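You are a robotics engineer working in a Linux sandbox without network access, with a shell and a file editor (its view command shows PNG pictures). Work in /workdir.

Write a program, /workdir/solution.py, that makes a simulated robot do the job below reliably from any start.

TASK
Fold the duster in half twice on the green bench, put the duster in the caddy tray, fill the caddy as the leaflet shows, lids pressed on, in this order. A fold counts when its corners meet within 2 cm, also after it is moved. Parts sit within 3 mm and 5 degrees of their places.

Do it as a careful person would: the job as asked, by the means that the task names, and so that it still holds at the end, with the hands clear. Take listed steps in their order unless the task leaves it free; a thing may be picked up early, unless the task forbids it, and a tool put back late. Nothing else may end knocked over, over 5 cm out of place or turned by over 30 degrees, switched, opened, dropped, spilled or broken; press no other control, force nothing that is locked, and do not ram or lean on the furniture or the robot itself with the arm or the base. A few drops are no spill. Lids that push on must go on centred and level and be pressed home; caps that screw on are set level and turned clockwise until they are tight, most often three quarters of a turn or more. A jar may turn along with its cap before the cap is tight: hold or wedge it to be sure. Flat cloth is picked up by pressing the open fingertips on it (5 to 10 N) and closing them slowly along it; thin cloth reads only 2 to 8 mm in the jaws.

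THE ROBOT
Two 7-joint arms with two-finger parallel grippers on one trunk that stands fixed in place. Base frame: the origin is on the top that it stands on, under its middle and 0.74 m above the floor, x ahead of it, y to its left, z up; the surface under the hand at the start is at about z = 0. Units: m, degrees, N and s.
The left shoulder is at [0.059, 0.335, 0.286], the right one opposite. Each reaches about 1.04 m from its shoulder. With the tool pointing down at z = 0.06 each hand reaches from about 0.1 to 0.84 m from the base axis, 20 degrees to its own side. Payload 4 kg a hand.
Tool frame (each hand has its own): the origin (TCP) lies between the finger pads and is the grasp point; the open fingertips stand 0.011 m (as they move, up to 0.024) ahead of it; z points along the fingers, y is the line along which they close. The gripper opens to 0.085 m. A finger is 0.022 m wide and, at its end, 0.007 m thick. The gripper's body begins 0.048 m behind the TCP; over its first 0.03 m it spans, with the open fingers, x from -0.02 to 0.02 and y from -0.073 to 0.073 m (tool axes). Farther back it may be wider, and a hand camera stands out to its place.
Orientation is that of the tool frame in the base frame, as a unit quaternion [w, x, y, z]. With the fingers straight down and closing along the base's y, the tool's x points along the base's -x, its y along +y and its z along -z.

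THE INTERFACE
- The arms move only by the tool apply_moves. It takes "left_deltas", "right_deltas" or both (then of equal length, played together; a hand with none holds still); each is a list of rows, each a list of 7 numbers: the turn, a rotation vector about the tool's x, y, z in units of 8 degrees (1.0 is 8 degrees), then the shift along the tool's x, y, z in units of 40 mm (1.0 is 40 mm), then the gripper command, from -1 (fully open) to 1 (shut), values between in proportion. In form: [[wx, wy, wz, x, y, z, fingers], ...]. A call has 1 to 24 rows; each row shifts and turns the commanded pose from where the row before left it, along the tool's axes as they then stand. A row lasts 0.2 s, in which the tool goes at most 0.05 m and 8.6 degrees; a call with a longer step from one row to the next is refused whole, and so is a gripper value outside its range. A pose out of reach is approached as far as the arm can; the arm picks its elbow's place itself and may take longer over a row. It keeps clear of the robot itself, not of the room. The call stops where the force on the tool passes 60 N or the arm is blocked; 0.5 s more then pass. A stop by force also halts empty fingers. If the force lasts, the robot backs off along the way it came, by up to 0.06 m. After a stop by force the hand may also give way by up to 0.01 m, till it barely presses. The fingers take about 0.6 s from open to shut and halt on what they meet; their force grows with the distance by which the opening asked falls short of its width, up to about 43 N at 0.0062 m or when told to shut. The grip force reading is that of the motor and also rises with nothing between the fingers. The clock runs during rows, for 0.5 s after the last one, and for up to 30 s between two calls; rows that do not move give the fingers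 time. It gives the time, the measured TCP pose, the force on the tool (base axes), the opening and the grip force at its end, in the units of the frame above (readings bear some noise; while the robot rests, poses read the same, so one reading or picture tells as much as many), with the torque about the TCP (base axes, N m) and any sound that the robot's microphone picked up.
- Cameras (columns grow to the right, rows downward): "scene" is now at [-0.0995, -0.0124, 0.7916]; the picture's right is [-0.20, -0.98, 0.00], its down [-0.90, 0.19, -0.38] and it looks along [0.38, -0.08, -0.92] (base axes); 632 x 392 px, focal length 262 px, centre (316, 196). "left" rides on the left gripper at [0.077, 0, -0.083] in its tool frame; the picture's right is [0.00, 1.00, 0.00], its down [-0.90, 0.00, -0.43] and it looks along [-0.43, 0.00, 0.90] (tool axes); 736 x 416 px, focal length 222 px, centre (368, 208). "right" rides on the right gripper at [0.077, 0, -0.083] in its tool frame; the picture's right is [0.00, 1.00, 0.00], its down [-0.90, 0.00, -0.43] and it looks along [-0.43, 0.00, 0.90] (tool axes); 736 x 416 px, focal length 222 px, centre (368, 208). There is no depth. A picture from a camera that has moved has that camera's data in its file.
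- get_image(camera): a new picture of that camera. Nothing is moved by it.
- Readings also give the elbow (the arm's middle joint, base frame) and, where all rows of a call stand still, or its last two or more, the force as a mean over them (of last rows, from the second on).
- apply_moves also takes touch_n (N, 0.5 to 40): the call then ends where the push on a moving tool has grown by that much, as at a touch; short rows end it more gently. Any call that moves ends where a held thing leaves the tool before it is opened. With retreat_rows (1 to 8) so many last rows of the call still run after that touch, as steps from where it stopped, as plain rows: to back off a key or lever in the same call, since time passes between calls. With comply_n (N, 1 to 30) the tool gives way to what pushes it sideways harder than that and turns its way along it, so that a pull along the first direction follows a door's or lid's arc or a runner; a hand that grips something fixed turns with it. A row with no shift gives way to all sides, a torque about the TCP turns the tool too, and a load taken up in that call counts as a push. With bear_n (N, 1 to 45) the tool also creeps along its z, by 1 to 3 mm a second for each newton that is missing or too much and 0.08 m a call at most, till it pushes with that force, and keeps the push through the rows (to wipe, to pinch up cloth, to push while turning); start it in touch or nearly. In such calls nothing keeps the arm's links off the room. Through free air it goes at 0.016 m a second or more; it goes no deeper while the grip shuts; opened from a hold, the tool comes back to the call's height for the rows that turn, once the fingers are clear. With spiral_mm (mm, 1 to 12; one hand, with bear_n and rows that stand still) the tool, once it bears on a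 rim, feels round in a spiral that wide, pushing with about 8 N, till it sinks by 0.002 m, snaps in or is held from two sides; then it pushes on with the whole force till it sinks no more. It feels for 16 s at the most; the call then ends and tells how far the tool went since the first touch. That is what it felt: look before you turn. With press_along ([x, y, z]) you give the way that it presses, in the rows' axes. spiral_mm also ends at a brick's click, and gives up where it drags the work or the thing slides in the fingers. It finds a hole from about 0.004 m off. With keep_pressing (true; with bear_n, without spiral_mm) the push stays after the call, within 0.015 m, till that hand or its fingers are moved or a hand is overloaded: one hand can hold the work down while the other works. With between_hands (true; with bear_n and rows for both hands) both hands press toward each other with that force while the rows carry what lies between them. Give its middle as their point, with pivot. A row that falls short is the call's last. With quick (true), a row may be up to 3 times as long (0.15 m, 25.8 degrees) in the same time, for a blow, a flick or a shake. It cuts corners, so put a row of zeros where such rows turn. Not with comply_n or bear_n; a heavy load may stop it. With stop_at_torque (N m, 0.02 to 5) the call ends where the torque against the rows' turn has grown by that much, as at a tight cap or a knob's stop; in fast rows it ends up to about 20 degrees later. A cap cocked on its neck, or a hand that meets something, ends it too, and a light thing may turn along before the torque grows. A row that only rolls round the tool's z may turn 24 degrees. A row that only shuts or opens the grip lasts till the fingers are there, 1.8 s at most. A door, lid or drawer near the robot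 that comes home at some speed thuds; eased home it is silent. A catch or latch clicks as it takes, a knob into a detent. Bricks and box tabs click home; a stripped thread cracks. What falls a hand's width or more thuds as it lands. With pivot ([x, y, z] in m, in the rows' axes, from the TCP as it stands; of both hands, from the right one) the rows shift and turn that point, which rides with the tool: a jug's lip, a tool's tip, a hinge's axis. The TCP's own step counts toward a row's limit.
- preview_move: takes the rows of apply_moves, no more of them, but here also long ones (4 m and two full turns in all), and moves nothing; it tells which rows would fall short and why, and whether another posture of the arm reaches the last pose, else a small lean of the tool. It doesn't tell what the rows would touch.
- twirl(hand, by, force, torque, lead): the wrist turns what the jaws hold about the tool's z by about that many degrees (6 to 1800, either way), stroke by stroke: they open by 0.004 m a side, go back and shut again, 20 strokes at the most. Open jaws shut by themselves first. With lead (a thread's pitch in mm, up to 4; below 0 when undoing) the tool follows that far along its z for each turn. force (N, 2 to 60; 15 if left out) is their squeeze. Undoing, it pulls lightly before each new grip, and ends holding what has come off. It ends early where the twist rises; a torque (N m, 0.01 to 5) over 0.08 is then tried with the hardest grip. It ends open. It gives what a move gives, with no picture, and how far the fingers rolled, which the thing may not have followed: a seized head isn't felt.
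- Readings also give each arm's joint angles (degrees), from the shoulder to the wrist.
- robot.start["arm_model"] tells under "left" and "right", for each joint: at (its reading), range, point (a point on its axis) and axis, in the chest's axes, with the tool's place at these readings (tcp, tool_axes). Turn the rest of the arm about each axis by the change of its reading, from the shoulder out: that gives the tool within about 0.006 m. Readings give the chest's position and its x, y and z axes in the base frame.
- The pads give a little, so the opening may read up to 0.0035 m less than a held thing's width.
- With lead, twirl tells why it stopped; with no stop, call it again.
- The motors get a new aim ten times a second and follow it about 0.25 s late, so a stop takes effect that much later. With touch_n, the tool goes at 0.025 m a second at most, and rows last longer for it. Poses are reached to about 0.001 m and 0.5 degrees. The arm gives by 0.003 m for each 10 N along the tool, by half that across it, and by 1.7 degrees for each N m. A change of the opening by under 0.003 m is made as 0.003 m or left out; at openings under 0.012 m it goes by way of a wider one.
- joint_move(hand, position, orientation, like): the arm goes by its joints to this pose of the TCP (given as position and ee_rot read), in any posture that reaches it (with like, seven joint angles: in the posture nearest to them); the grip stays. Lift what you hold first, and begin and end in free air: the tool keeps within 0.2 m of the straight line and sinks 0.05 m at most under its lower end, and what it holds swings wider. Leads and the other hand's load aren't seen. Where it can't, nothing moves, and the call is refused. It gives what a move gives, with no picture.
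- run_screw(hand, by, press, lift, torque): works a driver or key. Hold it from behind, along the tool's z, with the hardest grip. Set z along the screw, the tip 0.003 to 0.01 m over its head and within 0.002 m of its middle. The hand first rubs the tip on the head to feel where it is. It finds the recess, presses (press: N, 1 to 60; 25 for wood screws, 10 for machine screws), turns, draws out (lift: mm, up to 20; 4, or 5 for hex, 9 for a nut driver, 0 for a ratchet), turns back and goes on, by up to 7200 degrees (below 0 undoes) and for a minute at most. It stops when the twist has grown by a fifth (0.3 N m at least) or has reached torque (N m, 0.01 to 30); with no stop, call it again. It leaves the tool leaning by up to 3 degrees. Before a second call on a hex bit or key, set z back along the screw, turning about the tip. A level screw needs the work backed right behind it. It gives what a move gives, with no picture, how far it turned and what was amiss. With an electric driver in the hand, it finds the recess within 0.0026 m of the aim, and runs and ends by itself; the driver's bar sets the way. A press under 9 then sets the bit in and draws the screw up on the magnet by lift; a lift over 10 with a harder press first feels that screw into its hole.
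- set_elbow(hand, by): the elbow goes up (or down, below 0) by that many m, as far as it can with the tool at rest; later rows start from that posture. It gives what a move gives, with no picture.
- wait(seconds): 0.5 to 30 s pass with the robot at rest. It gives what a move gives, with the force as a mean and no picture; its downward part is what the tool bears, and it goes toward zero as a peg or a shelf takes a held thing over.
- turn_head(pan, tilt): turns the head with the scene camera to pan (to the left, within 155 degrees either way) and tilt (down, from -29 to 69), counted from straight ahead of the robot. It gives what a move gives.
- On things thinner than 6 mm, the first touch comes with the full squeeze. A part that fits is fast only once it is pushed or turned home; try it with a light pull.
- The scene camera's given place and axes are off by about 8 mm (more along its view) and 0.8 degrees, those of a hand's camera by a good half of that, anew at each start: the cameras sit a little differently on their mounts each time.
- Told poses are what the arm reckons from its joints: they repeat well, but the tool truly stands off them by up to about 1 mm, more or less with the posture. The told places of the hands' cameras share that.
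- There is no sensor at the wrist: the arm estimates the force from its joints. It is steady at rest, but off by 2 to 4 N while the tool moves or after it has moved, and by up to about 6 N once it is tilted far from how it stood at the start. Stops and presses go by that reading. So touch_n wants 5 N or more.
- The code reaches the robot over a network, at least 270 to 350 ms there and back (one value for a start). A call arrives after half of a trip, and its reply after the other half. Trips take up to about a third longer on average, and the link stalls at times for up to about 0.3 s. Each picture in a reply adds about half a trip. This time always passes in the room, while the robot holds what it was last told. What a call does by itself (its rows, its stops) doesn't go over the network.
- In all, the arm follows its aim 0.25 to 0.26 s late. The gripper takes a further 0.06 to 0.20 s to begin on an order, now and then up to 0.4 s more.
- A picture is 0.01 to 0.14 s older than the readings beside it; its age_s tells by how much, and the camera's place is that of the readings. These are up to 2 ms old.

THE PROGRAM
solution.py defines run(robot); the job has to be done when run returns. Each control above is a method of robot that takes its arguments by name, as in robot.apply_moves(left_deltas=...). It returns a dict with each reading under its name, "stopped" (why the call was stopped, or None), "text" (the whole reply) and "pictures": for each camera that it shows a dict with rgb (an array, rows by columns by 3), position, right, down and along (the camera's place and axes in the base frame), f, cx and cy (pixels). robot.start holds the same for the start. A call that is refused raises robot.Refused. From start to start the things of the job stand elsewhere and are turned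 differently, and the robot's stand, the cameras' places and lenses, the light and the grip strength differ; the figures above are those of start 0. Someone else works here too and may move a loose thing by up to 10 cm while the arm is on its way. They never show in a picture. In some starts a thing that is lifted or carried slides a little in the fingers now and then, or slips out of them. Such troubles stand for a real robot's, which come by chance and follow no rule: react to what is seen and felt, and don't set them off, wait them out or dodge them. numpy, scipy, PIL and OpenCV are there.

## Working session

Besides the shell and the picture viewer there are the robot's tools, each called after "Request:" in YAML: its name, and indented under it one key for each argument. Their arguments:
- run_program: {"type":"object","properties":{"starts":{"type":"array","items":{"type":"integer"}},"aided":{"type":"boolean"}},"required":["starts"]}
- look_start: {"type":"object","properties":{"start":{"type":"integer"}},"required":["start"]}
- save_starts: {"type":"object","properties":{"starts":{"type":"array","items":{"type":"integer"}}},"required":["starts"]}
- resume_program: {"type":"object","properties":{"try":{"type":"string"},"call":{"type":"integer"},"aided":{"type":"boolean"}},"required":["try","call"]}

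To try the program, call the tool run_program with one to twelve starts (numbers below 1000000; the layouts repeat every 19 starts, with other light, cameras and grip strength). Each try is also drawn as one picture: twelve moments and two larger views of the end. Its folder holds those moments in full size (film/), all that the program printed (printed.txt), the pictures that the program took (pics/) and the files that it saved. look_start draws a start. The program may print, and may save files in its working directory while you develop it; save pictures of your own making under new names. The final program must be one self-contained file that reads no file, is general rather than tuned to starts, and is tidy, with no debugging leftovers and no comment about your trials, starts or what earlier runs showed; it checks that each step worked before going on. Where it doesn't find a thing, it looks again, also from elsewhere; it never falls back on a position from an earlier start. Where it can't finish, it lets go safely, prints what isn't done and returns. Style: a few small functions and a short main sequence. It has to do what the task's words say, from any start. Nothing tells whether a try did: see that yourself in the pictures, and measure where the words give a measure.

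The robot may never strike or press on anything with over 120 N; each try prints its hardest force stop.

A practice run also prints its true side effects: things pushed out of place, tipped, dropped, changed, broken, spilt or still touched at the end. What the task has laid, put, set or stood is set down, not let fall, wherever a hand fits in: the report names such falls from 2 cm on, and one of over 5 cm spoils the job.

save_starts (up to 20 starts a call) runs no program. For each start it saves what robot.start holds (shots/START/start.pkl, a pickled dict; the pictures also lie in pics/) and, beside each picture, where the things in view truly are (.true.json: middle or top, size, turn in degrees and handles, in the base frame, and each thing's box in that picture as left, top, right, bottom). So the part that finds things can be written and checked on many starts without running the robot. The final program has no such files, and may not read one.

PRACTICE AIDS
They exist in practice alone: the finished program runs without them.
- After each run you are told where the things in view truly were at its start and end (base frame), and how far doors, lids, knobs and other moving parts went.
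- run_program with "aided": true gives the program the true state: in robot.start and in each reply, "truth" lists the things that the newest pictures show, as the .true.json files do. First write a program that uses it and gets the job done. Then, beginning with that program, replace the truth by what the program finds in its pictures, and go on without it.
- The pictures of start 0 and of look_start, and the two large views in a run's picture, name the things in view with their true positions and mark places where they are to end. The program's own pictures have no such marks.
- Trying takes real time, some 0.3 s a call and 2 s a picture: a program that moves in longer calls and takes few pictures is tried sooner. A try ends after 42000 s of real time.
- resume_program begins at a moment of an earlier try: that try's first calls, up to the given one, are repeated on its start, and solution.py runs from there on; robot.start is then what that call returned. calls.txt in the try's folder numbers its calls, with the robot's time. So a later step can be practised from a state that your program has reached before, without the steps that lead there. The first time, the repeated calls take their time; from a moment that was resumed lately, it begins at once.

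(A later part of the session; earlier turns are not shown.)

View /workdir/v/a.png

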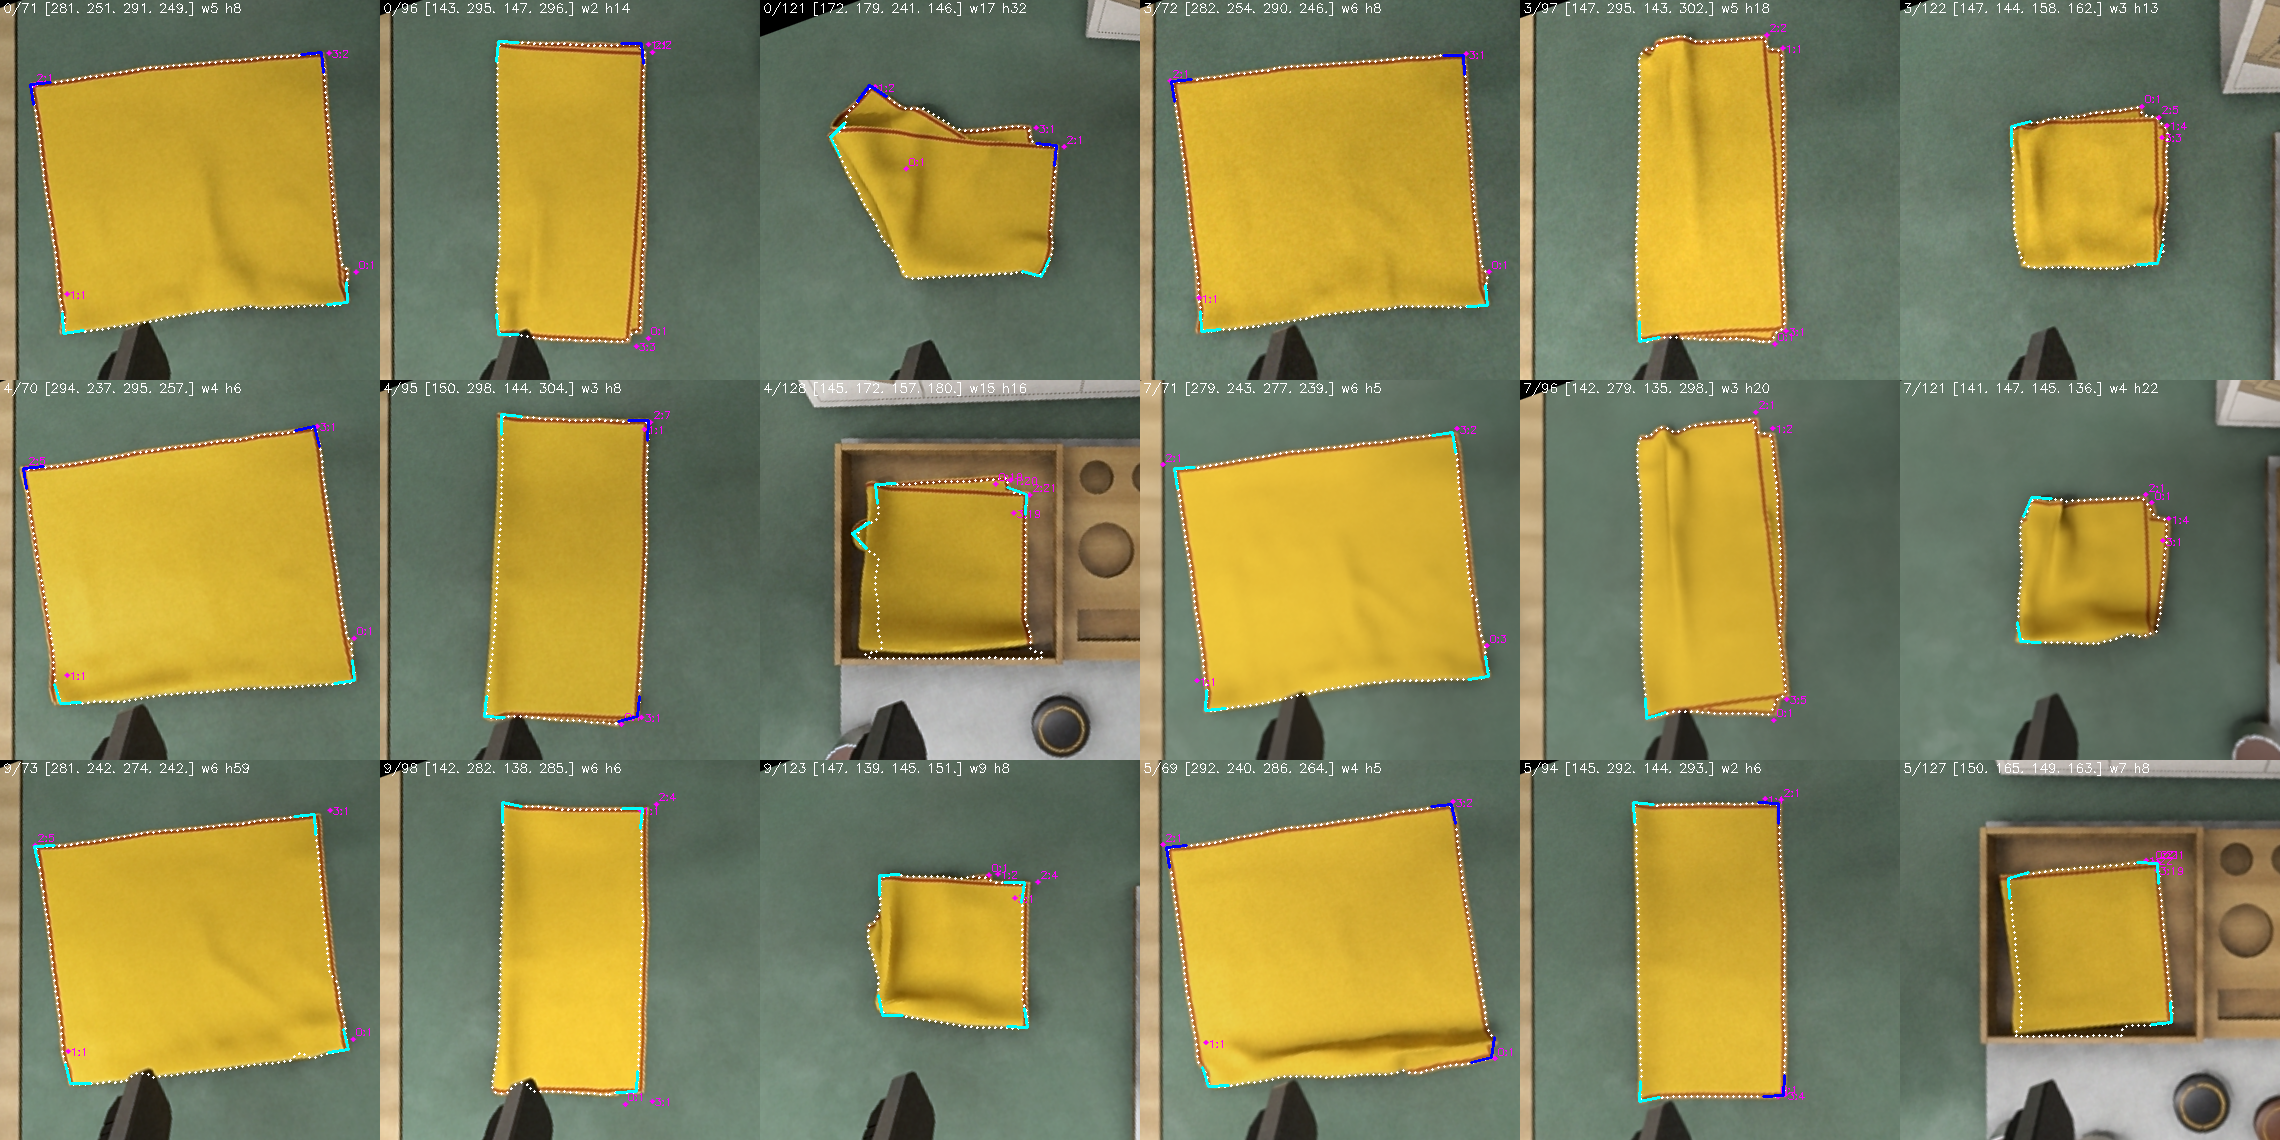

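```bash
cd /workdir && sed -i "s/L\[i\]\[2\]\[h+'_position'\]/L[i-1][2].get(h+'_position',[0,0,0])/" dev/t_f1.py; python3 dev/t_f1.py 024 0,1,2,3,4,5,6,7,8,9,10,11; python3 dev/t_f1.py 023 0,1,2,5,14,15
```

```text
0 pinched d2,3 130 120 | [-7,-1,-2] [-13,7,20] z32 | [-9,-4,1] [-8,13,1] | [-8,-4,1] [-8,12,2]
1 pinched d2,3 129 127 | [0,-3,-2] [-1,-5,-3] z26 | [-2,-11,1] [-2,-5,1] | [-1,-11,0] [-2,-5,1]
2 pinched d2,3 129 128 | [2,-1,-2] [0,-2,0] z28 | [-1,-8,0] [-1,-2,2] | [-2,-8,0] [-1,-2,2]
3 pinched d2,3 115 127 | [15,9,23] [13,-3,-7] z33 | [13,17,1] [12,-12,0] | [13,16,1] [13,-11,0]
4 pinched d2,3 130 127 | [4,-6,-2] [5,-11,-5] z29 | [7,-6,5] [7,-19,0] | [7,-6,6] [7,-20,0]
5 pinched d2,3 131 127 | [0,-1,-2] [3,-15,-2] z28 | [-2,-17,0] [2,-7,3] | [-1,-16,0] [2,-7,3]
6 pinched d2,3 130 131 | [0,-1,-3] [0,-6,-2] z27 | [1,-8,1] [1,-7,1] | [1,-8,0] [1,-7,1]
7 pinched d2,3 114 128 | [18,12,34] [21,-2,-4] z36 | [18,20,-1] [22,-14,4] | [16,17,-1] [21,-13,4]
8 pinched d2,3 129 129 | [4,0,-2] [2,-2,-4] z28 | [4,-12,0] [3,-13,3] | [5,-12,0] [3,-12,3]
9 pinched d2,3 129 129 | [3,-10,-3] [0,-20,-10] z28 | [5,-17,2] [1,-27,0] | [6,-16,3] [3,-27,0]
10 pinched d2,3 128 129 | [2,-11,-1] [3,-14,-7] z28 | [3,-9,9] [5,-16,1] | [3,-9,9] [6,-16,2]
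11 pinched d2,3 127 127 | [4,-1,-1] [3,-1,-4] z30 | [6,-8,1] [6,-17,0] | [6,-8,0] [7,-17,0]
0 pinched d2,3 130 132 | [6,-2,-1] [4,-8,-5] z13 | [2,-11,0] [6,-15,2]
1 pinched d2,3 131 129 | [0,-8,1] [2,-12,-4] z12 | [1,-5,5] [2,-8,0]
2 pinched d2,3 130 130 | [-3,1,-4] [3,-2,-4] z14 | [1,-19,0] [2,-10,1]
5 pinched d2,3 128 129 | [2,0,2] [2,-2,-1] z15 | [0,-13,0] [1,-7,3]
14 pinched d2,3 131 124 | [4,0,-3] [4,-12,-3] z14 | [3,-8,0] [5,-11,0]
15 pinched d2,3 130 130 | [6,-4,0] [5,-5,-7] z14 | [6,-8,6] [7,-17,0]
```

```bash
cd /workdir && python3 - <<'E'
s=open('src/85_cloth.py').read()
def cut(name,nxt,new):
    global s
    a=s.index("def "+name+"("); b=s.index("def "+nxt+"("); s=s[:a]+new+"\n\n"+s[b:]
import re
s=re.sub(r"P = dict\(.*\)\n","P = dict(flap=0.045, top=1, stow_inset=0.007, stow_open=0.035, stow_z=0.005, force=8, open=0.045, inset=0.027, hover=0.0045, stroke='shut')\n",s,1)
cut('pinch','release','''def pinch(rig, view, grips, onward, opening=0.045, **press):
    """Bring the open fingertips down to the cloth and close them slowly along it."""
    come_down(rig, view, grips, onward, opening)
    fingers = np.r_[np.full(3, rig.command("left")), np.linspace(rig.command("left"), 1, round(opening / 0.0045)), 1]
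    rig.opening.update(dict.fromkeys(grips, 0))
    with suppress(Slipped):    # layers that shift between the closing fingers
        rig.play(dict.fromkeys(grips, np.c_[np.zeros((len(fingers), 6)), fingers]), **press)
    rig.play(dict.fromkeys(grips, [[0] * 6 + [1]]))
    log('  pinched', rig.robot.n, [(rig.width(h), round(angle_between(rig.tool(h)[:3, 2], -Z))) for h in grips])
    cnote(rig, f'pinched {rig.width("left")} {rig.width("right")}', grips)
    if min(rig.width(h) for h in grips) < 0.0008:
        raise Trouble("the fingers closed on nothing")
''')
s=s.replace("*down(0.244)])","*down(0.244)], bear_n=8)")
s=s.replace('''def release(rig, hands):
    """Open the fingers a little and lift them off."""
    rig.jaws(dict.fromkeys(hands, 0.025), 4)
    above = {h: [shifted(rig.tool(h), 0.07 * Z)] for h in hands}
''','''def release(rig, hands, by=(0.05 * Z,)):
    """Open the fingers a little and lift them off."""
    rig.jaws(dict.fromkeys(hands, 0.025), 4)
    above = {h: [shifted(rig.tool(h), step) for step in by] for h in hands}
''').replace('''        rig.glide(above, 0.06)
    except Slipped:    # cloth that still leant on a finger
        rig.glide(above, 0.06)
''','''        rig.glide(above, 0.06)
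    except Slipped:    # cloth that still leant on a finger
        rig.glide({h: path[-1:] for h, path in above.items()}, 0.06)
''')
s=s.replace("def halve(",'''def smooth(rig, end, way, line):
    """Stroke a crease flat with the shut fingertips. While it stands up, the upper layers reach beyond the lower ones."""
    rig.jaws(dict.fromkeys(HANDS, 0))
    stroke = [abreast(rig, end + gone * way, end[2] + height, line) for gone, height in ((-0.035, 0.035), (-0.035, 0), (0.013, 0), (0.013, 0.05))]
    for part, speed in ((stroke[:2], 0.08), (stroke[2:3], 0.03), (stroke[3:], 0.08)):
        rig.glide({h: [s[h] for s in part] for h in HANDS}, speed)
    cnote(rig, 'smoothed', HANDS)


def halve(''')
cut('halve','first_fold','''def halve(rig, view, ends, way, layers):
    """Fold the duster in half: pick it up by both ends of its middle line, and lay it down on its side, moving this way."""
    inset, opening, force = (0.02, 0.045, 8) if layers == 1 else (P['inset'], P['open'], P['force'])
    middle, line = ends.mean(axis=0), (ends[0] - ends[1]) - 2 * inset * unit(ends[0] - ends[1])
    end = beside(rig, 0.47, 0.415) + 0.095 * way if way[1] else beside(rig, 0.36, 0.37)
    across = np.abs(np.cross(way, Z))
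    down = trail(rig, end, way, norm(line) * across, 0.134, 0.065)
    start = end - 0.2 * way
    up = [abreast(rig, middle, 0.03, line), abreast(rig, (middle + start) / 2, 0.17, line),
          abreast(rig, start, 0.17, norm(line) * unit(unit(line) + across)), down[0]]
    pinch(rig, view, abreast(rig, middle, 0, line, square=True), up + down, opening, bear_n=force)
    look(rig, 'right')
    carry(rig, up)
    cnote(rig, f'hung {rig.width("left")} {rig.width("right")}', HANDS)
    carry(rig, down[1:], 0.08)
    cnote(rig, 'laid', HANDS)
    look(rig, 'right')
    if layers == 1 and P['stroke'] == 'open':
        low = (P['hover'] - 0.007) * Z
        release(rig, HANDS, [low, low + 0.032 * way, 0.032 * way + 0.05 * Z])
    else:
        release(rig, HANDS)
        if layers == 1:
            smooth(rig, level(end, P['hover']), way, norm(line) * across)
    return end - 0.06 * way
''')
s=s.replace("(SIDE / 2 - P['bias']) * sides, way, 1","SIDE / 2 * sides, way * P['top'], 1")
s=s.replace(" + P['bias2'] * unit(quad[2] - quad[1]), -X, 2",", -X, 2")
cut('stow','loosen','''def stow(rig, view):
    """Carry the folded duster by its last fold and lay it in the tray."""
    left, right = view.quad[[1, 0]]
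    inward = unit(np.cross(left - right, Z))
    middle, line = (left + right) / 2 + P['stow_inset'] * inward, left - right - 0.058 * unit(left - right)
    end = level(apply(rig.room.caddy, (-0.06, 0.079, 0)))
    down = trail(rig, end, -X, norm(line) * Y, 0.134, 0.04, 0.019)
    up = [abreast(rig, middle, 0.03, line), abreast(rig, middle + 0.04 * inward, 0.19, line), abreast(rig, end + 0.13 * X, 0.2, norm(line) * Y), down[0]]
    pinch(rig, view, abreast(rig, middle, P['stow_z'] - 0.005, line, square=True), up + down, P['stow_open'])
    look(rig, 'right')
    carry(rig, up)
    cnote(rig, f'hung {rig.width("left")} {rig.width("right")}', HANDS)
    carry(rig, down[1:], 0.08)
    cnote(rig, 'laid', HANDS)
    release(rig, HANDS)
    smooth(rig, level(end, 0.021 + P['hover']), -X, norm(line) * Y)
    return apply(rig.room.caddy, (0, 0.079, 0))
''')
s=s.replace("if rig.folded and isinstance(trouble, NoRoom): return","if rig.folded and 'moved' not in str(trouble)[-12:] or 'refused' in str(trouble) and rig.folded: return")
open('src/85_cloth.py','w').write(s)
E
cat > dev/exp11.py <<'E'
F=lambda f,o,h,st,z:dict(force=f,open=o,hover=h,stroke=st,stow_z=z)
VAR={0:F(8,.045,.0045,'shut',.005),1:F(8,.045,.0045,'open',.003),2:F(5,.045,.003,'shut',.005),3:F(8,.055,.003,'open',.003),4:F(8,.035,.0045,'shut',.003),5:F(5,.045,.0045,'open',.005),
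6:F(8,.045,.003,'shut',.003),7:F(8,.055,.0045,'shut',.005),8:F(8,.035,.003,'open',.005),9:F(8,.045,.003,'open',.005),10:F(5,.045,.0045,'shut',.003),11:F(8,.045,.003,'shut',.005)}
def run(robot):
    rig=Rig(Spy(robot)); w=which(rig); v=VAR.get(w,VAR[11]); P.update(v); log(w,v)
    try: do_duster(rig,prepare(rig))
    except Trouble as e: log('END',e)
    except Exception:
        import traceback; log('CRASH',traceback.format_exc())
    rig.robot.turn_head(pan=-150,tilt=-25); rig.robot.get_image(camera='scene')
E
dev/build.sh dev/cloth_notes.py dev/exp11.py; for p in "{'open':.055}" "{'stroke':'open'}"; do (P="$p" timeout 550 python3 dev/t_dry.py 0 1 2 2>&1 | grep -E "start|TROUBLE|END|Error|pinched|stow|  t " | tr '\n' ' ' | sed 's/\[ *[0-9]*\]//g; s/start/\nstart/g' | tr -s ' ' | cut -c1-330) & done; wait
python3 - <<'E'
import sys; sys.path.insert(0,'/workdir/dev')
from t_pinch import *
L=load('/workdir/runs/024_start7')
for i in range(121,136):
    n,kw,d=L[i]; print(i,n,{k:np.round(v,2).tolist() if k!='hand' else v for k,v in kw.items()} if n=='joint_move' else '',d.get('left_position'),d.get('right_position'),d.get('right_joint angles') if n=='joint_move' else '')
E
```

```text
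start 0 [ 0.415 -0.107 0. ] t 26.83871229012341 pinched 33 [(0.002, 8), (0.002, 11)] pinched 52 [(0.002, 3), (0.002, 3)] pinched 70 [(0.002, 6), (0.002, 16)] wrap('halve',lambda r,v,e,w,n:S.update(poly=rect(.47,.415+.035*w,.288,.144,0) if w else rect(.42,.37,.144,.144,0) if ns['P']['stow']!='keep' else rect(c,.079,.144,.144,0)))

start 0 [ 0.415 -0.107 0. ] t 26.83871229012341 pinched 33 [(0.002, 8), (0.002, 11)] pinched 52 [(0.002, 3), (0.002, 3)] pinched 74 [(0.002, 6), (0.002, 16)] wrap('halve',lambda r,v,e,w,n:S.update(poly=rect(.47,.415+.035*w,.288,.144,0) if w else rect(.42,.37,.144,.144,0) if ns['P']['stow']!='keep' else rect(c,.079,.144,.144,0)))
121 get_image  None None 
122 apply_moves  [0.3949, 0.2036, 0.25] [0.3755, -0.0661, 0.1992] 
123 joint_move {'hand': 'left', 'position': [0.34, 0.3, 0.08], 'orientation': [-0.04, 0.68, 0.73, 0.04], 'like': [9.59, 22.3, -2.69, 133.78, 15.59, 26.54, -120.56]} [0.3373, 0.3035, 0.0805] [0.3756, -0.0661, 0.1991] [31.2, 21.2, -11.7, 102.1, 5.3, 57.3, 14.7]
124 apply_moves  [0.3378, 0.3032, 0.081] [0.3756, -0.0661, 0.1992] 
125 apply_moves  [0.338, 0.3035, 0.081] [0.3755, -0.0661, 0.1992] 
126 apply_moves  [0.3384, 0.3031, 0.1508] [0.3755, -0.0661, 0.1991] 
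127 apply_moves  [0.3383, 0.3031, 0.1505] [0.3755, -0.0667, 0.2001] 
128 apply_moves  [0.3384, 0.3031, 0.1505] [0.3755, -0.0666, 0.2] 
129 apply_moves  [0.3383, 0.3031, 0.1505] [0.3758, -0.0706, 0.2001] 
130 apply_moves  [0.3383, 0.3031, 0.1505] [0.3757, -0.0705, 0.2] 
131 apply_moves  [0.3855, 0.3178, 0.2505] [0.3757, -0.0705, 0.2] 
132 get_image  None None 
133 apply_moves  [0.3849, 0.2, 0.2504] [0.3757, -0.0705, 0.2] 
134 get_image  None None 
135 apply_moves  [0.3848, 0.1999, 0.2502] [0.3752, -0.0715, 0.2] <stdin>:6: DeprecationWarning: 'count' is passed as positional argument
```

```bash
cd /workdir && ls && ls runs | tail -5 && cat src/85_cloth.py && cat dev/exp11.py && cat dev/t_dry.py
```

```text
__pycache__
calls.pkl
dev
pics
runs
shots
solution.py
src
start0
v
024_start5
024_start6
024_start7
024_start8
024_start9


# ---------------------------------------------------------------- handling the duster

P = dict(flap=0.045, top=1, stow_inset=0.007, stow_open=0.035, stow_z=0.005, force=8, open=0.045, inset=0.027, hover=0.0045, stroke='shut')


def beside(rig, x, y):
    """A place on the bench: x ahead of the robot, y to the left of the caddy's middle."""
    return np.array([x, rig.room.board[1, 3] + y, 0])


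def stand_back(rig, y=0.05):
    rig.travel("right", pose(apply(rig.room.board, (-0.04, y, 0.2)), downward(-120)))


def overview(rig, middle):
    """Look at the whole duster from two places above it."""
    stand_back(rig, min(0.05, middle[1] - rig.room.board[1, 3] - 0.33))
    rig.jaws({"left": FULL_OPEN})
    for _ in range(3):
        spots = [level(middle, 0.25) + (-0.025, y, 0) for y in (-0.06, 0.06)]
        pictures = []
        for spot in sorted(spots, key=lambda spot: norm(spot - rig.tool("left")[:3, 3])):
            rig.travel("left", pose(np.maximum(spot, (0.3, -1, 0)), downward(200, -15)))
            pictures.append(look(rig, "left"))
        view = TopView(pictures, middle)
        if view.whole:
            return view
        middle = view.middle
    raise Trouble("the duster is partly hidden")


def holding(rig, tips, yaws, leans=(0, 0), square=False):
    """Poses that put the shut fingertips of the left hand, or of both, on these points."""
    poses, shortfall = rig.stance(*(dict(zip(HANDS, column)) for column in (tips, yaws, leans)), square)
    if shortfall > 0.015:
        raise NoRoom("the hands have no room there")
    return poses


def abreast(rig, middle, height, line, square=False, twist=None):
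    """Poses for both hands at the ends of a line from the right one to the left one. Close together, both cameras stand outside."""
    tips = level(middle, height) + np.outer([0.5, -0.5], line)
    twist = twist or 180 * (norm(line) > 0.125)
    return holding(rig, tips, bearing(line) + np.array([180, twist]), (3, -3) if twist else (6, 6), square)


def tips_of(rig, hands=HANDS):
    return np.array([apply(rig.tool(h), Z * fingertip(0)) for h in hands])


def carry(rig, stances, speed=0.1):
    """Move through these poses, and make sure that the cloth is still held."""
    rig.glide({h: [s[h] for s in stances] for h in stances[0]}, speed)
    if min(rig.width(h) for h in stances[0]) < 0.0008:
        raise Trouble("the duster is not in the fingers")


def come_down(rig, view, grips, onward, opening):
    """Bring the fingertips down on the cloth, unless it has moved since it was seen."""
    low = {h: shifted(f, Z * (0.005 + 0.011 * abs(f[2, 0]))) for h, f in grips.items()}
    rig.jaws(dict.fromkeys(grips, min(opening, 0.025)))
    rig.line_up({h: [shifted(low[h], 0.05 * Z), low[h], *(s[h] for s in onward)] for h in grips})
    close = TopView([look(rig, "left")], apply(grips["left"], Z * fingertip(0)), 0.04)
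    log('  agree', round(np.mean((view.at(view.mask, close.points(np.argwhere(close.seen))) > 0.5) == close.mask[close.seen]), 2))
    if np.mean((view.at(view.mask, close.points(np.argwhere(close.seen))) > 0.5) == close.mask[close.seen]) < 0.75:
        raise Trouble("the duster has moved")
    rig.jaws(dict.fromkeys(grips, opening))
    rig.glide({h: [low[h] @ pose(Z * (fingertip(0) - fingertip(opening)))] for h in grips}, 0.08)


def pinch(rig, view, grips, onward, opening=0.045, **press):
    """Bring the open fingertips down to the cloth and close them slowly along it."""
    come_down(rig, view, grips, onward, opening)
    fingers = np.r_[np.full(3, rig.command("left")), np.linspace(rig.command("left"), 1, round(opening / 0.0045)), 1]
    rig.opening.update(dict.fromkeys(grips, 0))
    with suppress(Slipped):    # layers that shift between the closing fingers
        rig.play(dict.fromkeys(grips, np.c_[np.zeros((len(fingers), 6)), fingers]), **press)
    rig.play(dict.fromkeys(grips, [[0] * 6 + [1]]))
    log('  pinched', rig.robot.n, [(rig.width(h), round(angle_between(rig.tool(h)[:3, 2], -Z))) for h in grips])
    cnote(rig, f'pinched {rig.width("left")} {rig.width("right")}', grips)
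    if min(rig.width(h) for h in grips) < 0.0008:
        raise Trouble("the fingers closed on nothing")


def release(rig, hands, by=(0.05 * Z,)):
    """Open the fingers a little and lift them off."""
    rig.jaws(dict.fromkeys(hands, 0.025), 4)
    above = {h: [shifted(rig.tool(h), step) for step in by] for h in hands}
    try:
        rig.glide(above, 0.06)
    except Slipped:    # cloth that still leant on a finger
        rig.glide({h: path[-1:] for h, path in above.items()}, 0.06)


def drag_along(rig, view, spot, goal):
    """Press the shut fingertips on the cloth and draw it along the bench."""
    yaw = (bearing(spot - view.middle) - 35) % 180 + 125
    start, end = (holding(rig, [level(p, 0.001)], [yaw]) for p in (spot, goal))
    come_down(rig, view, start, [end], 0)
    rig.play({"left": [[0] * 6 + [1]] * 6}, bear_n=8)
    rig.glide({"left": [end["left"]]}, 0.09, bear_n=8)
    cnote(rig, 'slid', ['left'])
    rig.glide({"left": [shifted(rig.tool("left"), 0.07 * Z)]}, 0.08)
    return level(goal) + 0.13 * unit(level(view.middle - goal))


def draw_out(rig, view):
    """Draw the duster along by a corner, away from where it is tucked under, which rolls that out. A heap is drawn away from the robot."""
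    moves, folds, heaped = [], view.folds(), view.area < 0.35 * SIDE ** 2
    for goal in (beside(rig, *place) for place in ((0.65, 0.35), (0.65, 0.56), (0.28, 0.56), (0.26, 0.35), (0.28, 0.23), (0.42, 0.23))):
        furthest = view.corner_towards(unit(level(goal - view.middle)))
        for corner, worth in [(c, 1 + 0.6 * c.hemmed) for c in view.corners] + [(furthest, 0.3)]:
            way = level(goal - corner.point)
            outward = np.interp(angle_between(way, corner.point - view.middle), [50 + 30 * heaped, 90], [1, 0])
            gain = 50 + np.maximum(-folds @ unit(way), 0).sum() + 300 * heaped * unit(way)[0]
            moves.append((worth * outward * gain * min(norm(way), 0.24), corner, goal))
    for _, corner, goal in sorted(moves, key=lambda move: -move[0]):
        with suppress(NoRoom):
            log('  drag', mm(corner.point[:2] - beside(rig, 0, 0)[:2]), mm(goal[:2] - beside(rig, 0, 0)[:2]))
            return drag_along(rig, view, corner.point + 0.014 * unit(corner.sides.sum(axis=0)), goal)
    raise Trouble("the duster is out of reach")


def neighbours(view, hems):
    """Pairs of corners, for the left and the right hand, that seem to end one edge and show so many hems; the handiest first."""
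    pairs = []
    for left, right in itertools.permutations(view.corners, 2):
        line, shown = left.point - right.point, sum((left.hemmed, right.hemmed))
        (a, a_in), (b, b_in) = left.sides_by(-line), right.sides_by(line)
        if (0.13 < norm(line) < 0.31 and -10 < bearing(line) < 150 and max(angle_between([a, -b], -line)) < 40 and a_in @ b_in > 0
                and shown >= hems):
            tucked = np.abs(view.folds() @ unit(line)).sum() - np.maximum(view.folds() @ unit(a_in + b_in), 0).sum()
            pairs.append((abs(bearing(line) - 90) / 50 + tucked / 150 - 0.2 * a_in[0] - shown - 3 * norm(line), left, right))
    return [pair[1:] for pair in sorted(pairs, key=lambda pair: pair[0])]


def stretch(rig, held, widest):
    """Part the hands until the cloth between them is taut; gives a span that is just short of that."""
    if not rig.glide({h: [frame] for h, frame in held(widest).items()}, 0.02, touch_n=7):
        return widest
    span = norm(np.subtract(*tips_of(rig))) - 0.008
    carry(rig, [held(span)])
    return span


def spread(rig, view, left, right):
    """Hang the duster up by two corners and lay it out flat. A pinch leaves a crease, so it is made well inside the edge."""
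    line, flap = left.point - right.point, P['flap']
    sides = np.array([left.sides_by(-line), right.sides_by(line)])
    tips = np.array([level(left.point), level(right.point)]) + 0.02 * sides[:, 0] + flap * sides[:, 1]
    yaws = [bearing(line) + (bearing(side) - bearing(line) + 90) % 180 + 90 for side in sides[:, 0]]
    way = heading(5) * np.sign(np.cross(line, sides[:, 1].sum(axis=0))[2])
    start, length, first = beside(rig, 0.475, 0.455) - 0.17 * way, SIDE - flap - 0.015, max(norm(tips[0] - tips[1]), 0.15)

    def held(span, gone=0, height=length + 0.05):
        return abreast(rig, start + gone * way, height, span * heading(95), twist=180)

    def down(span):
        path = ((0.005, length + 0.01), (0.04, length - 0.015), (0.08, length - 0.045), (0.27, 0.035), (0.315, 0.012))
        return [held(span, *point) for point in path]

    up = [holding(rig, tips + 0.04 * Z, yaws), abreast(rig, (tips.mean(axis=0) + start) / 2, 0.19, first * unit(unit(line) + Y), twist=180), held(first)]
    pinch(rig, view, holding(rig, tips, yaws, square=True), [*up, held(0.244), *down(0.244)], bear_n=8)
    carry(rig, up, 0.12)
    span = stretch(rig, held, 0.244) if first < 0.235 else 0.244
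    cnote(rig, f'hung {first:.3f} {span:.3f} {way[0]:.0f}', HANDS)
    carry(rig, down(span))
    release(rig, HANDS)
    return start + 0.195 * way


def trail(rig, end, way, line, length, drag, floor=0.0):
    """Poses that lay hanging cloth down by its upper edge: it lands at a slant, and is dragged so that all its layers stay taut."""
    path = ((0, length + 0.03), (0.01, length + 0.008), (0.07, length - 0.014), (0.1, length - 0.038), (length + drag - 0.035, 0.03), (length + drag, 0.007))
    return [abreast(rig, end + (gone - length - drag) * way, floor + height, line) for gone, height in path]


def smooth(rig, end, way, line):
    """Stroke a crease flat with the shut fingertips. While it stands up, the upper layers reach beyond the lower ones."""
    rig.jaws(dict.fromkeys(HANDS, 0))
    stroke = [abreast(rig, end + gone * way, end[2] + height, line) for gone, height in ((-0.035, 0.035), (-0.035, 0), (0.013, 0), (0.013, 0.05))]
    for part, speed in ((stroke[:2], 0.08), (stroke[2:3], 0.03), (stroke[3:], 0.08)):
        rig.glide({h: [s[h] for s in part] for h in HANDS}, speed)
    cnote(rig, 'smoothed', HANDS)


def halve(rig, view, ends, way, layers):
    """Fold the duster in half: pick it up by both ends of its middle line, and lay it down on its side, moving this way."""
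    inset, opening, force = (0.02, 0.045, 8) if layers == 1 else (P['inset'], P['open'], P['force'])
    middle, line = ends.mean(axis=0), (ends[0] - ends[1]) - 2 * inset * unit(ends[0] - ends[1])
    end = beside(rig, 0.47, 0.415) + 0.095 * way if way[1] else beside(rig, 0.36, 0.37)
    across = np.abs(np.cross(way, Z))
    down = trail(rig, end, way, norm(line) * across, 0.134, 0.065)
    start = end - 0.2 * way
    up = [abreast(rig, middle, 0.03, line), abreast(rig, (middle + start) / 2, 0.17, line),
          abreast(rig, start, 0.17, norm(line) * unit(unit(line) + across)), down[0]]
    pinch(rig, view, abreast(rig, middle, 0, line, square=True), up + down, opening, bear_n=force)
    look(rig, 'right')
    carry(rig, up)
    cnote(rig, f'hung {rig.width("left")} {rig.width("right")}', HANDS)
    carry(rig, down[1:], 0.08)
    cnote(rig, 'laid', HANDS)
    look(rig, 'right')
    if layers == 1 and P['stroke'] == 'open':
        low = (P['hover'] - 0.007) * Z
        release(rig, HANDS, [low, low + 0.032 * way, 0.032 * way + 0.05 * Z])
    else:
        release(rig, HANDS)
        if layers == 1:
            smooth(rig, level(end, P['hover']), way, norm(line) * across)
    return end - 0.06 * way


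def first_fold(view):
    """The ends of the line for the first fold and the way to lay it, if one half lies flat; that half is to end on top."""
    halves = [(view.quad[edge], unit(view.quad[other] - view.quad[edge]), way) for edge, other, way in (([2, 3], [1, 0], Y), ([1, 0], [2, 3], -Y))]
    for edge, sides, way in sorted(halves, key=lambda half: np.abs(half[1] @ unit(half[0][1] - half[0][0])).max()):
        if view.flat_from(edge, sides):
            return edge + SIDE / 2 * sides, way * P['top'], 1
    return None


def second_fold(view):
    """The ends of the line for the second fold, and the way to lay it."""
    quad = np.roll(view.quad, 1 if view.size[0] > view.size[1] else 0, axis=0)
    return (quad[[1, 0]] + quad[[2, 3]]) / 2, -X, 2


def stow(rig, view):
    """Carry the folded duster by its last fold and lay it in the tray."""
    left, right = view.quad[[1, 0]]
    inward = unit(np.cross(left - right, Z))
    middle, line = (left + right) / 2 + P['stow_inset'] * inward, left - right - 0.058 * unit(left - right)
    end = level(apply(rig.room.caddy, (-0.06, 0.079, 0)))
    down = trail(rig, end, -X, norm(line) * Y, 0.134, 0.04, 0.019)
    up = [abreast(rig, middle, 0.03, line), abreast(rig, middle + 0.04 * inward, 0.19, line), abreast(rig, end + 0.13 * X, 0.2, norm(line) * Y), down[0]]
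    pinch(rig, view, abreast(rig, middle, P['stow_z'] - 0.005, line, square=True), up + down, P['stow_open'])
    look(rig, 'right')
    carry(rig, up)
    cnote(rig, f'hung {rig.width("left")} {rig.width("right")}', HANDS)
    carry(rig, down[1:], 0.08)
    cnote(rig, 'laid', HANDS)
    release(rig, HANDS)
    smooth(rig, level(end, 0.021 + P['hover']), -X, norm(line) * Y)
    return apply(rig.room.caddy, (0, 0.079, 0))


def loosen(rig, view, hems):
    """Get the duster to lie more open than it does."""
    for pair in neighbours(view, hems):
        with suppress(NoRoom):
            return spread(rig, view, *pair)
        log('  no room')
    return draw_out(rig, view)


def put_down(rig):
    """Lower whatever the fingers still hold, and let go of it."""
    hands = [h for h in HANDS if rig.opening[h] == 0]
    with suppress(Trouble):
        if hands and tips_of(rig, hands)[:, 2].min() > 0.02:
            rig.glide({h: [shifted(rig.tool(h), (0.02 - tips_of(rig, [h])[0, 2]) * Z)] for h in hands}, 0.06)
    for hand in HANDS:
        let_go(rig, hand)


def layers_of(view):
    """2 or 4 if the duster lies neatly folded once or twice; else None."""
    if view.waviness < 0.012 and view.hem_depth() < 0.025:
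        for layers, sizes in ((2, (1, 1, 2, 2)), (4, (1, 1, 1, 1))):
            if np.abs(np.sort(view.size) - np.multiply(sizes, SIDE / 2) - 0.003).max() < 0.02:
                return layers
    return None


def do_duster(rig, middle):
    """Spread the duster, fold it twice and put it in the tray, each time going by how it is seen to lie."""
    for attempt in range(10):
        try:
            view = overview(rig, middle)
            middle, layers = view.middle, layers_of(view)
            vnote(rig, view, layers)
            if middle[1] < rig.room.board[1, 3] + 0.18:
                return
            elif layers == 4 or rig.folded == 2 and view.waviness < 0.02:
                middle = stow(rig, view)
            elif layers == 2:
                middle = halve(rig, view, *second_fold(view))
            elif fold := first_fold(view):
                middle = halve(rig, view, *fold)
            elif rig.folded:
                return
            else:
                middle = loosen(rig, view, 1 if attempt % 4 == 3 else 2)
            rig.folded = layers
        except Trouble as trouble:
            log('TROUBLE', trouble)
            if rig.folded and 'moved' not in str(trouble)[-12:] or 'refused' in str(trouble) and rig.folded: return
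            put_down(rig)
    raise Trouble("the duster is not folded and in the tray")
F=lambda f,o,h,st,z:dict(force=f,open=o,hover=h,stroke=st,stow_z=z)
VAR={0:F(8,.045,.0045,'shut',.005),1:F(8,.045,.0045,'open',.003),2:F(5,.045,.003,'shut',.005),3:F(8,.055,.003,'open',.003),4:F(8,.035,.0045,'shut',.003),5:F(5,.045,.0045,'open',.005),
6:F(8,.045,.003,'shut',.003),7:F(8,.055,.0045,'shut',.005),8:F(8,.035,.003,'open',.005),9:F(8,.045,.003,'open',.005),10:F(5,.045,.0045,'shut',.003),11:F(8,.045,.003,'shut',.005)}
def run(robot):
    rig=Rig(Spy(robot)); w=which(rig); v=VAR.get(w,VAR[11]); P.update(v); log(w,v)
    try: do_duster(rig,prepare(rig))
    except Trouble as e: log('END',e)
    except Exception:
        import traceback; log('CRASH',traceback.format_exc())
    rig.robot.turn_head(pan=-150,tilt=-25); rig.robot.get_image(camera='scene')
import os,sys,time; sys.path.insert(0,'/workdir/dev')
from off import *; from truth_tab import truth
import cv2
for s in map(int,sys.argv[1:]):
    ns=load_src('/workdir/dev/cloth_notes.py','/workdir/dev/why.py'); globals().update({k:v for k,v in ns.items() if k[:2]!='__'})
    f=Fake(ns,s); f.truth=None; T=truth(s); c=level([t for t in T if t['name']=='care caddy'][0]['centre']); L=[t for t in T if t['name']=='caddy leaflet'][0]['centre'][1]-c[1]
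    rig=Rig(f); f.rig=rig; rig.folded=False; rig.room=Room(pose(c),pose(c),(L-.225,L+.225)); cy=c[1]
    W=lambda h:max(rig.state[h+'_grip_width'],.002); rig.width=W
    def rect(x,y,a,b,ang=5): return np.array([x,cy+y,.002])+np.array([[a,b,0],[-a,b,0],[-a,-b,0],[a,-b,0]])/2@turn(Z,ang).T
    d=[t for t in T if t['name']=='duster'][0]['centre']; S={'poly':rect(d[0],d[1]-cy,.09,.16,20)}
    def look(rig,h):
        tool=rig.tool(h); cam=tool@pose(CAMERA,np.transpose([[0,1,0],unit([-.9,0,-.43]),unit([-.43,0,.9])]))
        p=Picture(np.zeros((416,736,3),np.float32)+np.float32([.5,.58,.5]),cam,222,np.array([367.5,207.5]),np.pad(np.ones((412,732),np.uint8),2)); Q=S['poly']; m=Q.mean(0)
        for ins,col in ((0,(1.15,.92,.25)),(.002,(.85,.27,.2)),(.007,(1.15,.92,.25))):
            R=Q+unit(m-Q)*ins; R=np.concatenate([np.linspace(a,b,30) for a,b in zip(R,np.roll(R,1,0))]); R=R[(R-cam[:3,3])@cam[:3,2]>.02]
            cv2.fillPoly(p.rgb,[(p.project(R)*8).astype(np.int32)],col,8,3)
        for piece in hand_hulls(W(h)): cv2.fillConvexPoly(p.free,cv2.convexHull(p.project(apply(tool,piece)).clip(-9000,9000).astype(np.int32)),0)
        return p
    ns['look']=look
    def wrap(name,after,before=None):
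        g=ns[name]
        def w(*a,**k):
            t=f.t; t0=time.time()
            if before: before(*a)
            r=g(*a,**k); after(*a); print('  ',name,round(f.t-t),'s, cpu',round(time.time()-t0,1)); return r
        ns[name]=w
    wrap('draw_out',lambda *a:S.update(poly=rect(.53,.43,.24,.18,8)))
    S['n']=0
    def sp(*a): S['n']+=1; S.update(poly=rect(.445,.455,.24,.288) if S['n']==1 else rect(.545,.46,.288,.288))
    wrap('spread',sp)
    wrap('halve',lambda r,v,e,w,n:S.update(poly=rect(.47,.415+.035*w[1],.288,.144,0) if w[1] else rect(.42,.37,.144,.144,0) if ns['P']['stow']!='keep' else rect(c[0],.079,.144,.144,0)))
    wrap('stow',lambda *a:S.update(poly=rect(c[0],.079,.144,.144,0)))
    nb=ns['neighbours']; ns['neighbours']=lambda v,h:[p for p in nb(v,h) if S['n']!=1 or min(p[0].point[0],p[1].point[0])>v.middle[0]] if np.ptp(S['poly'][:,0])>.2 else []
    ns['P'].update(eval(os.environ.get('P','{}')))
    def stop(rig): raise SystemError
    ns['put_down']=stop; print('start',s,c)
    rig.glide({h:[pose(level(rig.tool(h)[:3,3],.24),downward())] for h in HANDS}); rig.travel('left',pose(c+[-.02,.5,.2],downward(0,-15)))
    stand_back(rig,-.3); [view(rig,'left',p) for p in SURVEY['left']]; m=np.array([.39,cy+.5,0]); rig.travel('left',pose(m+[0,-.06,.25],downward(200,-15))); print('  t',f.t)
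    try: ns['do_duster'](rig,m)
    except (Trouble,SystemError) as e: print('END',e)
    print('  t',f.t)
```

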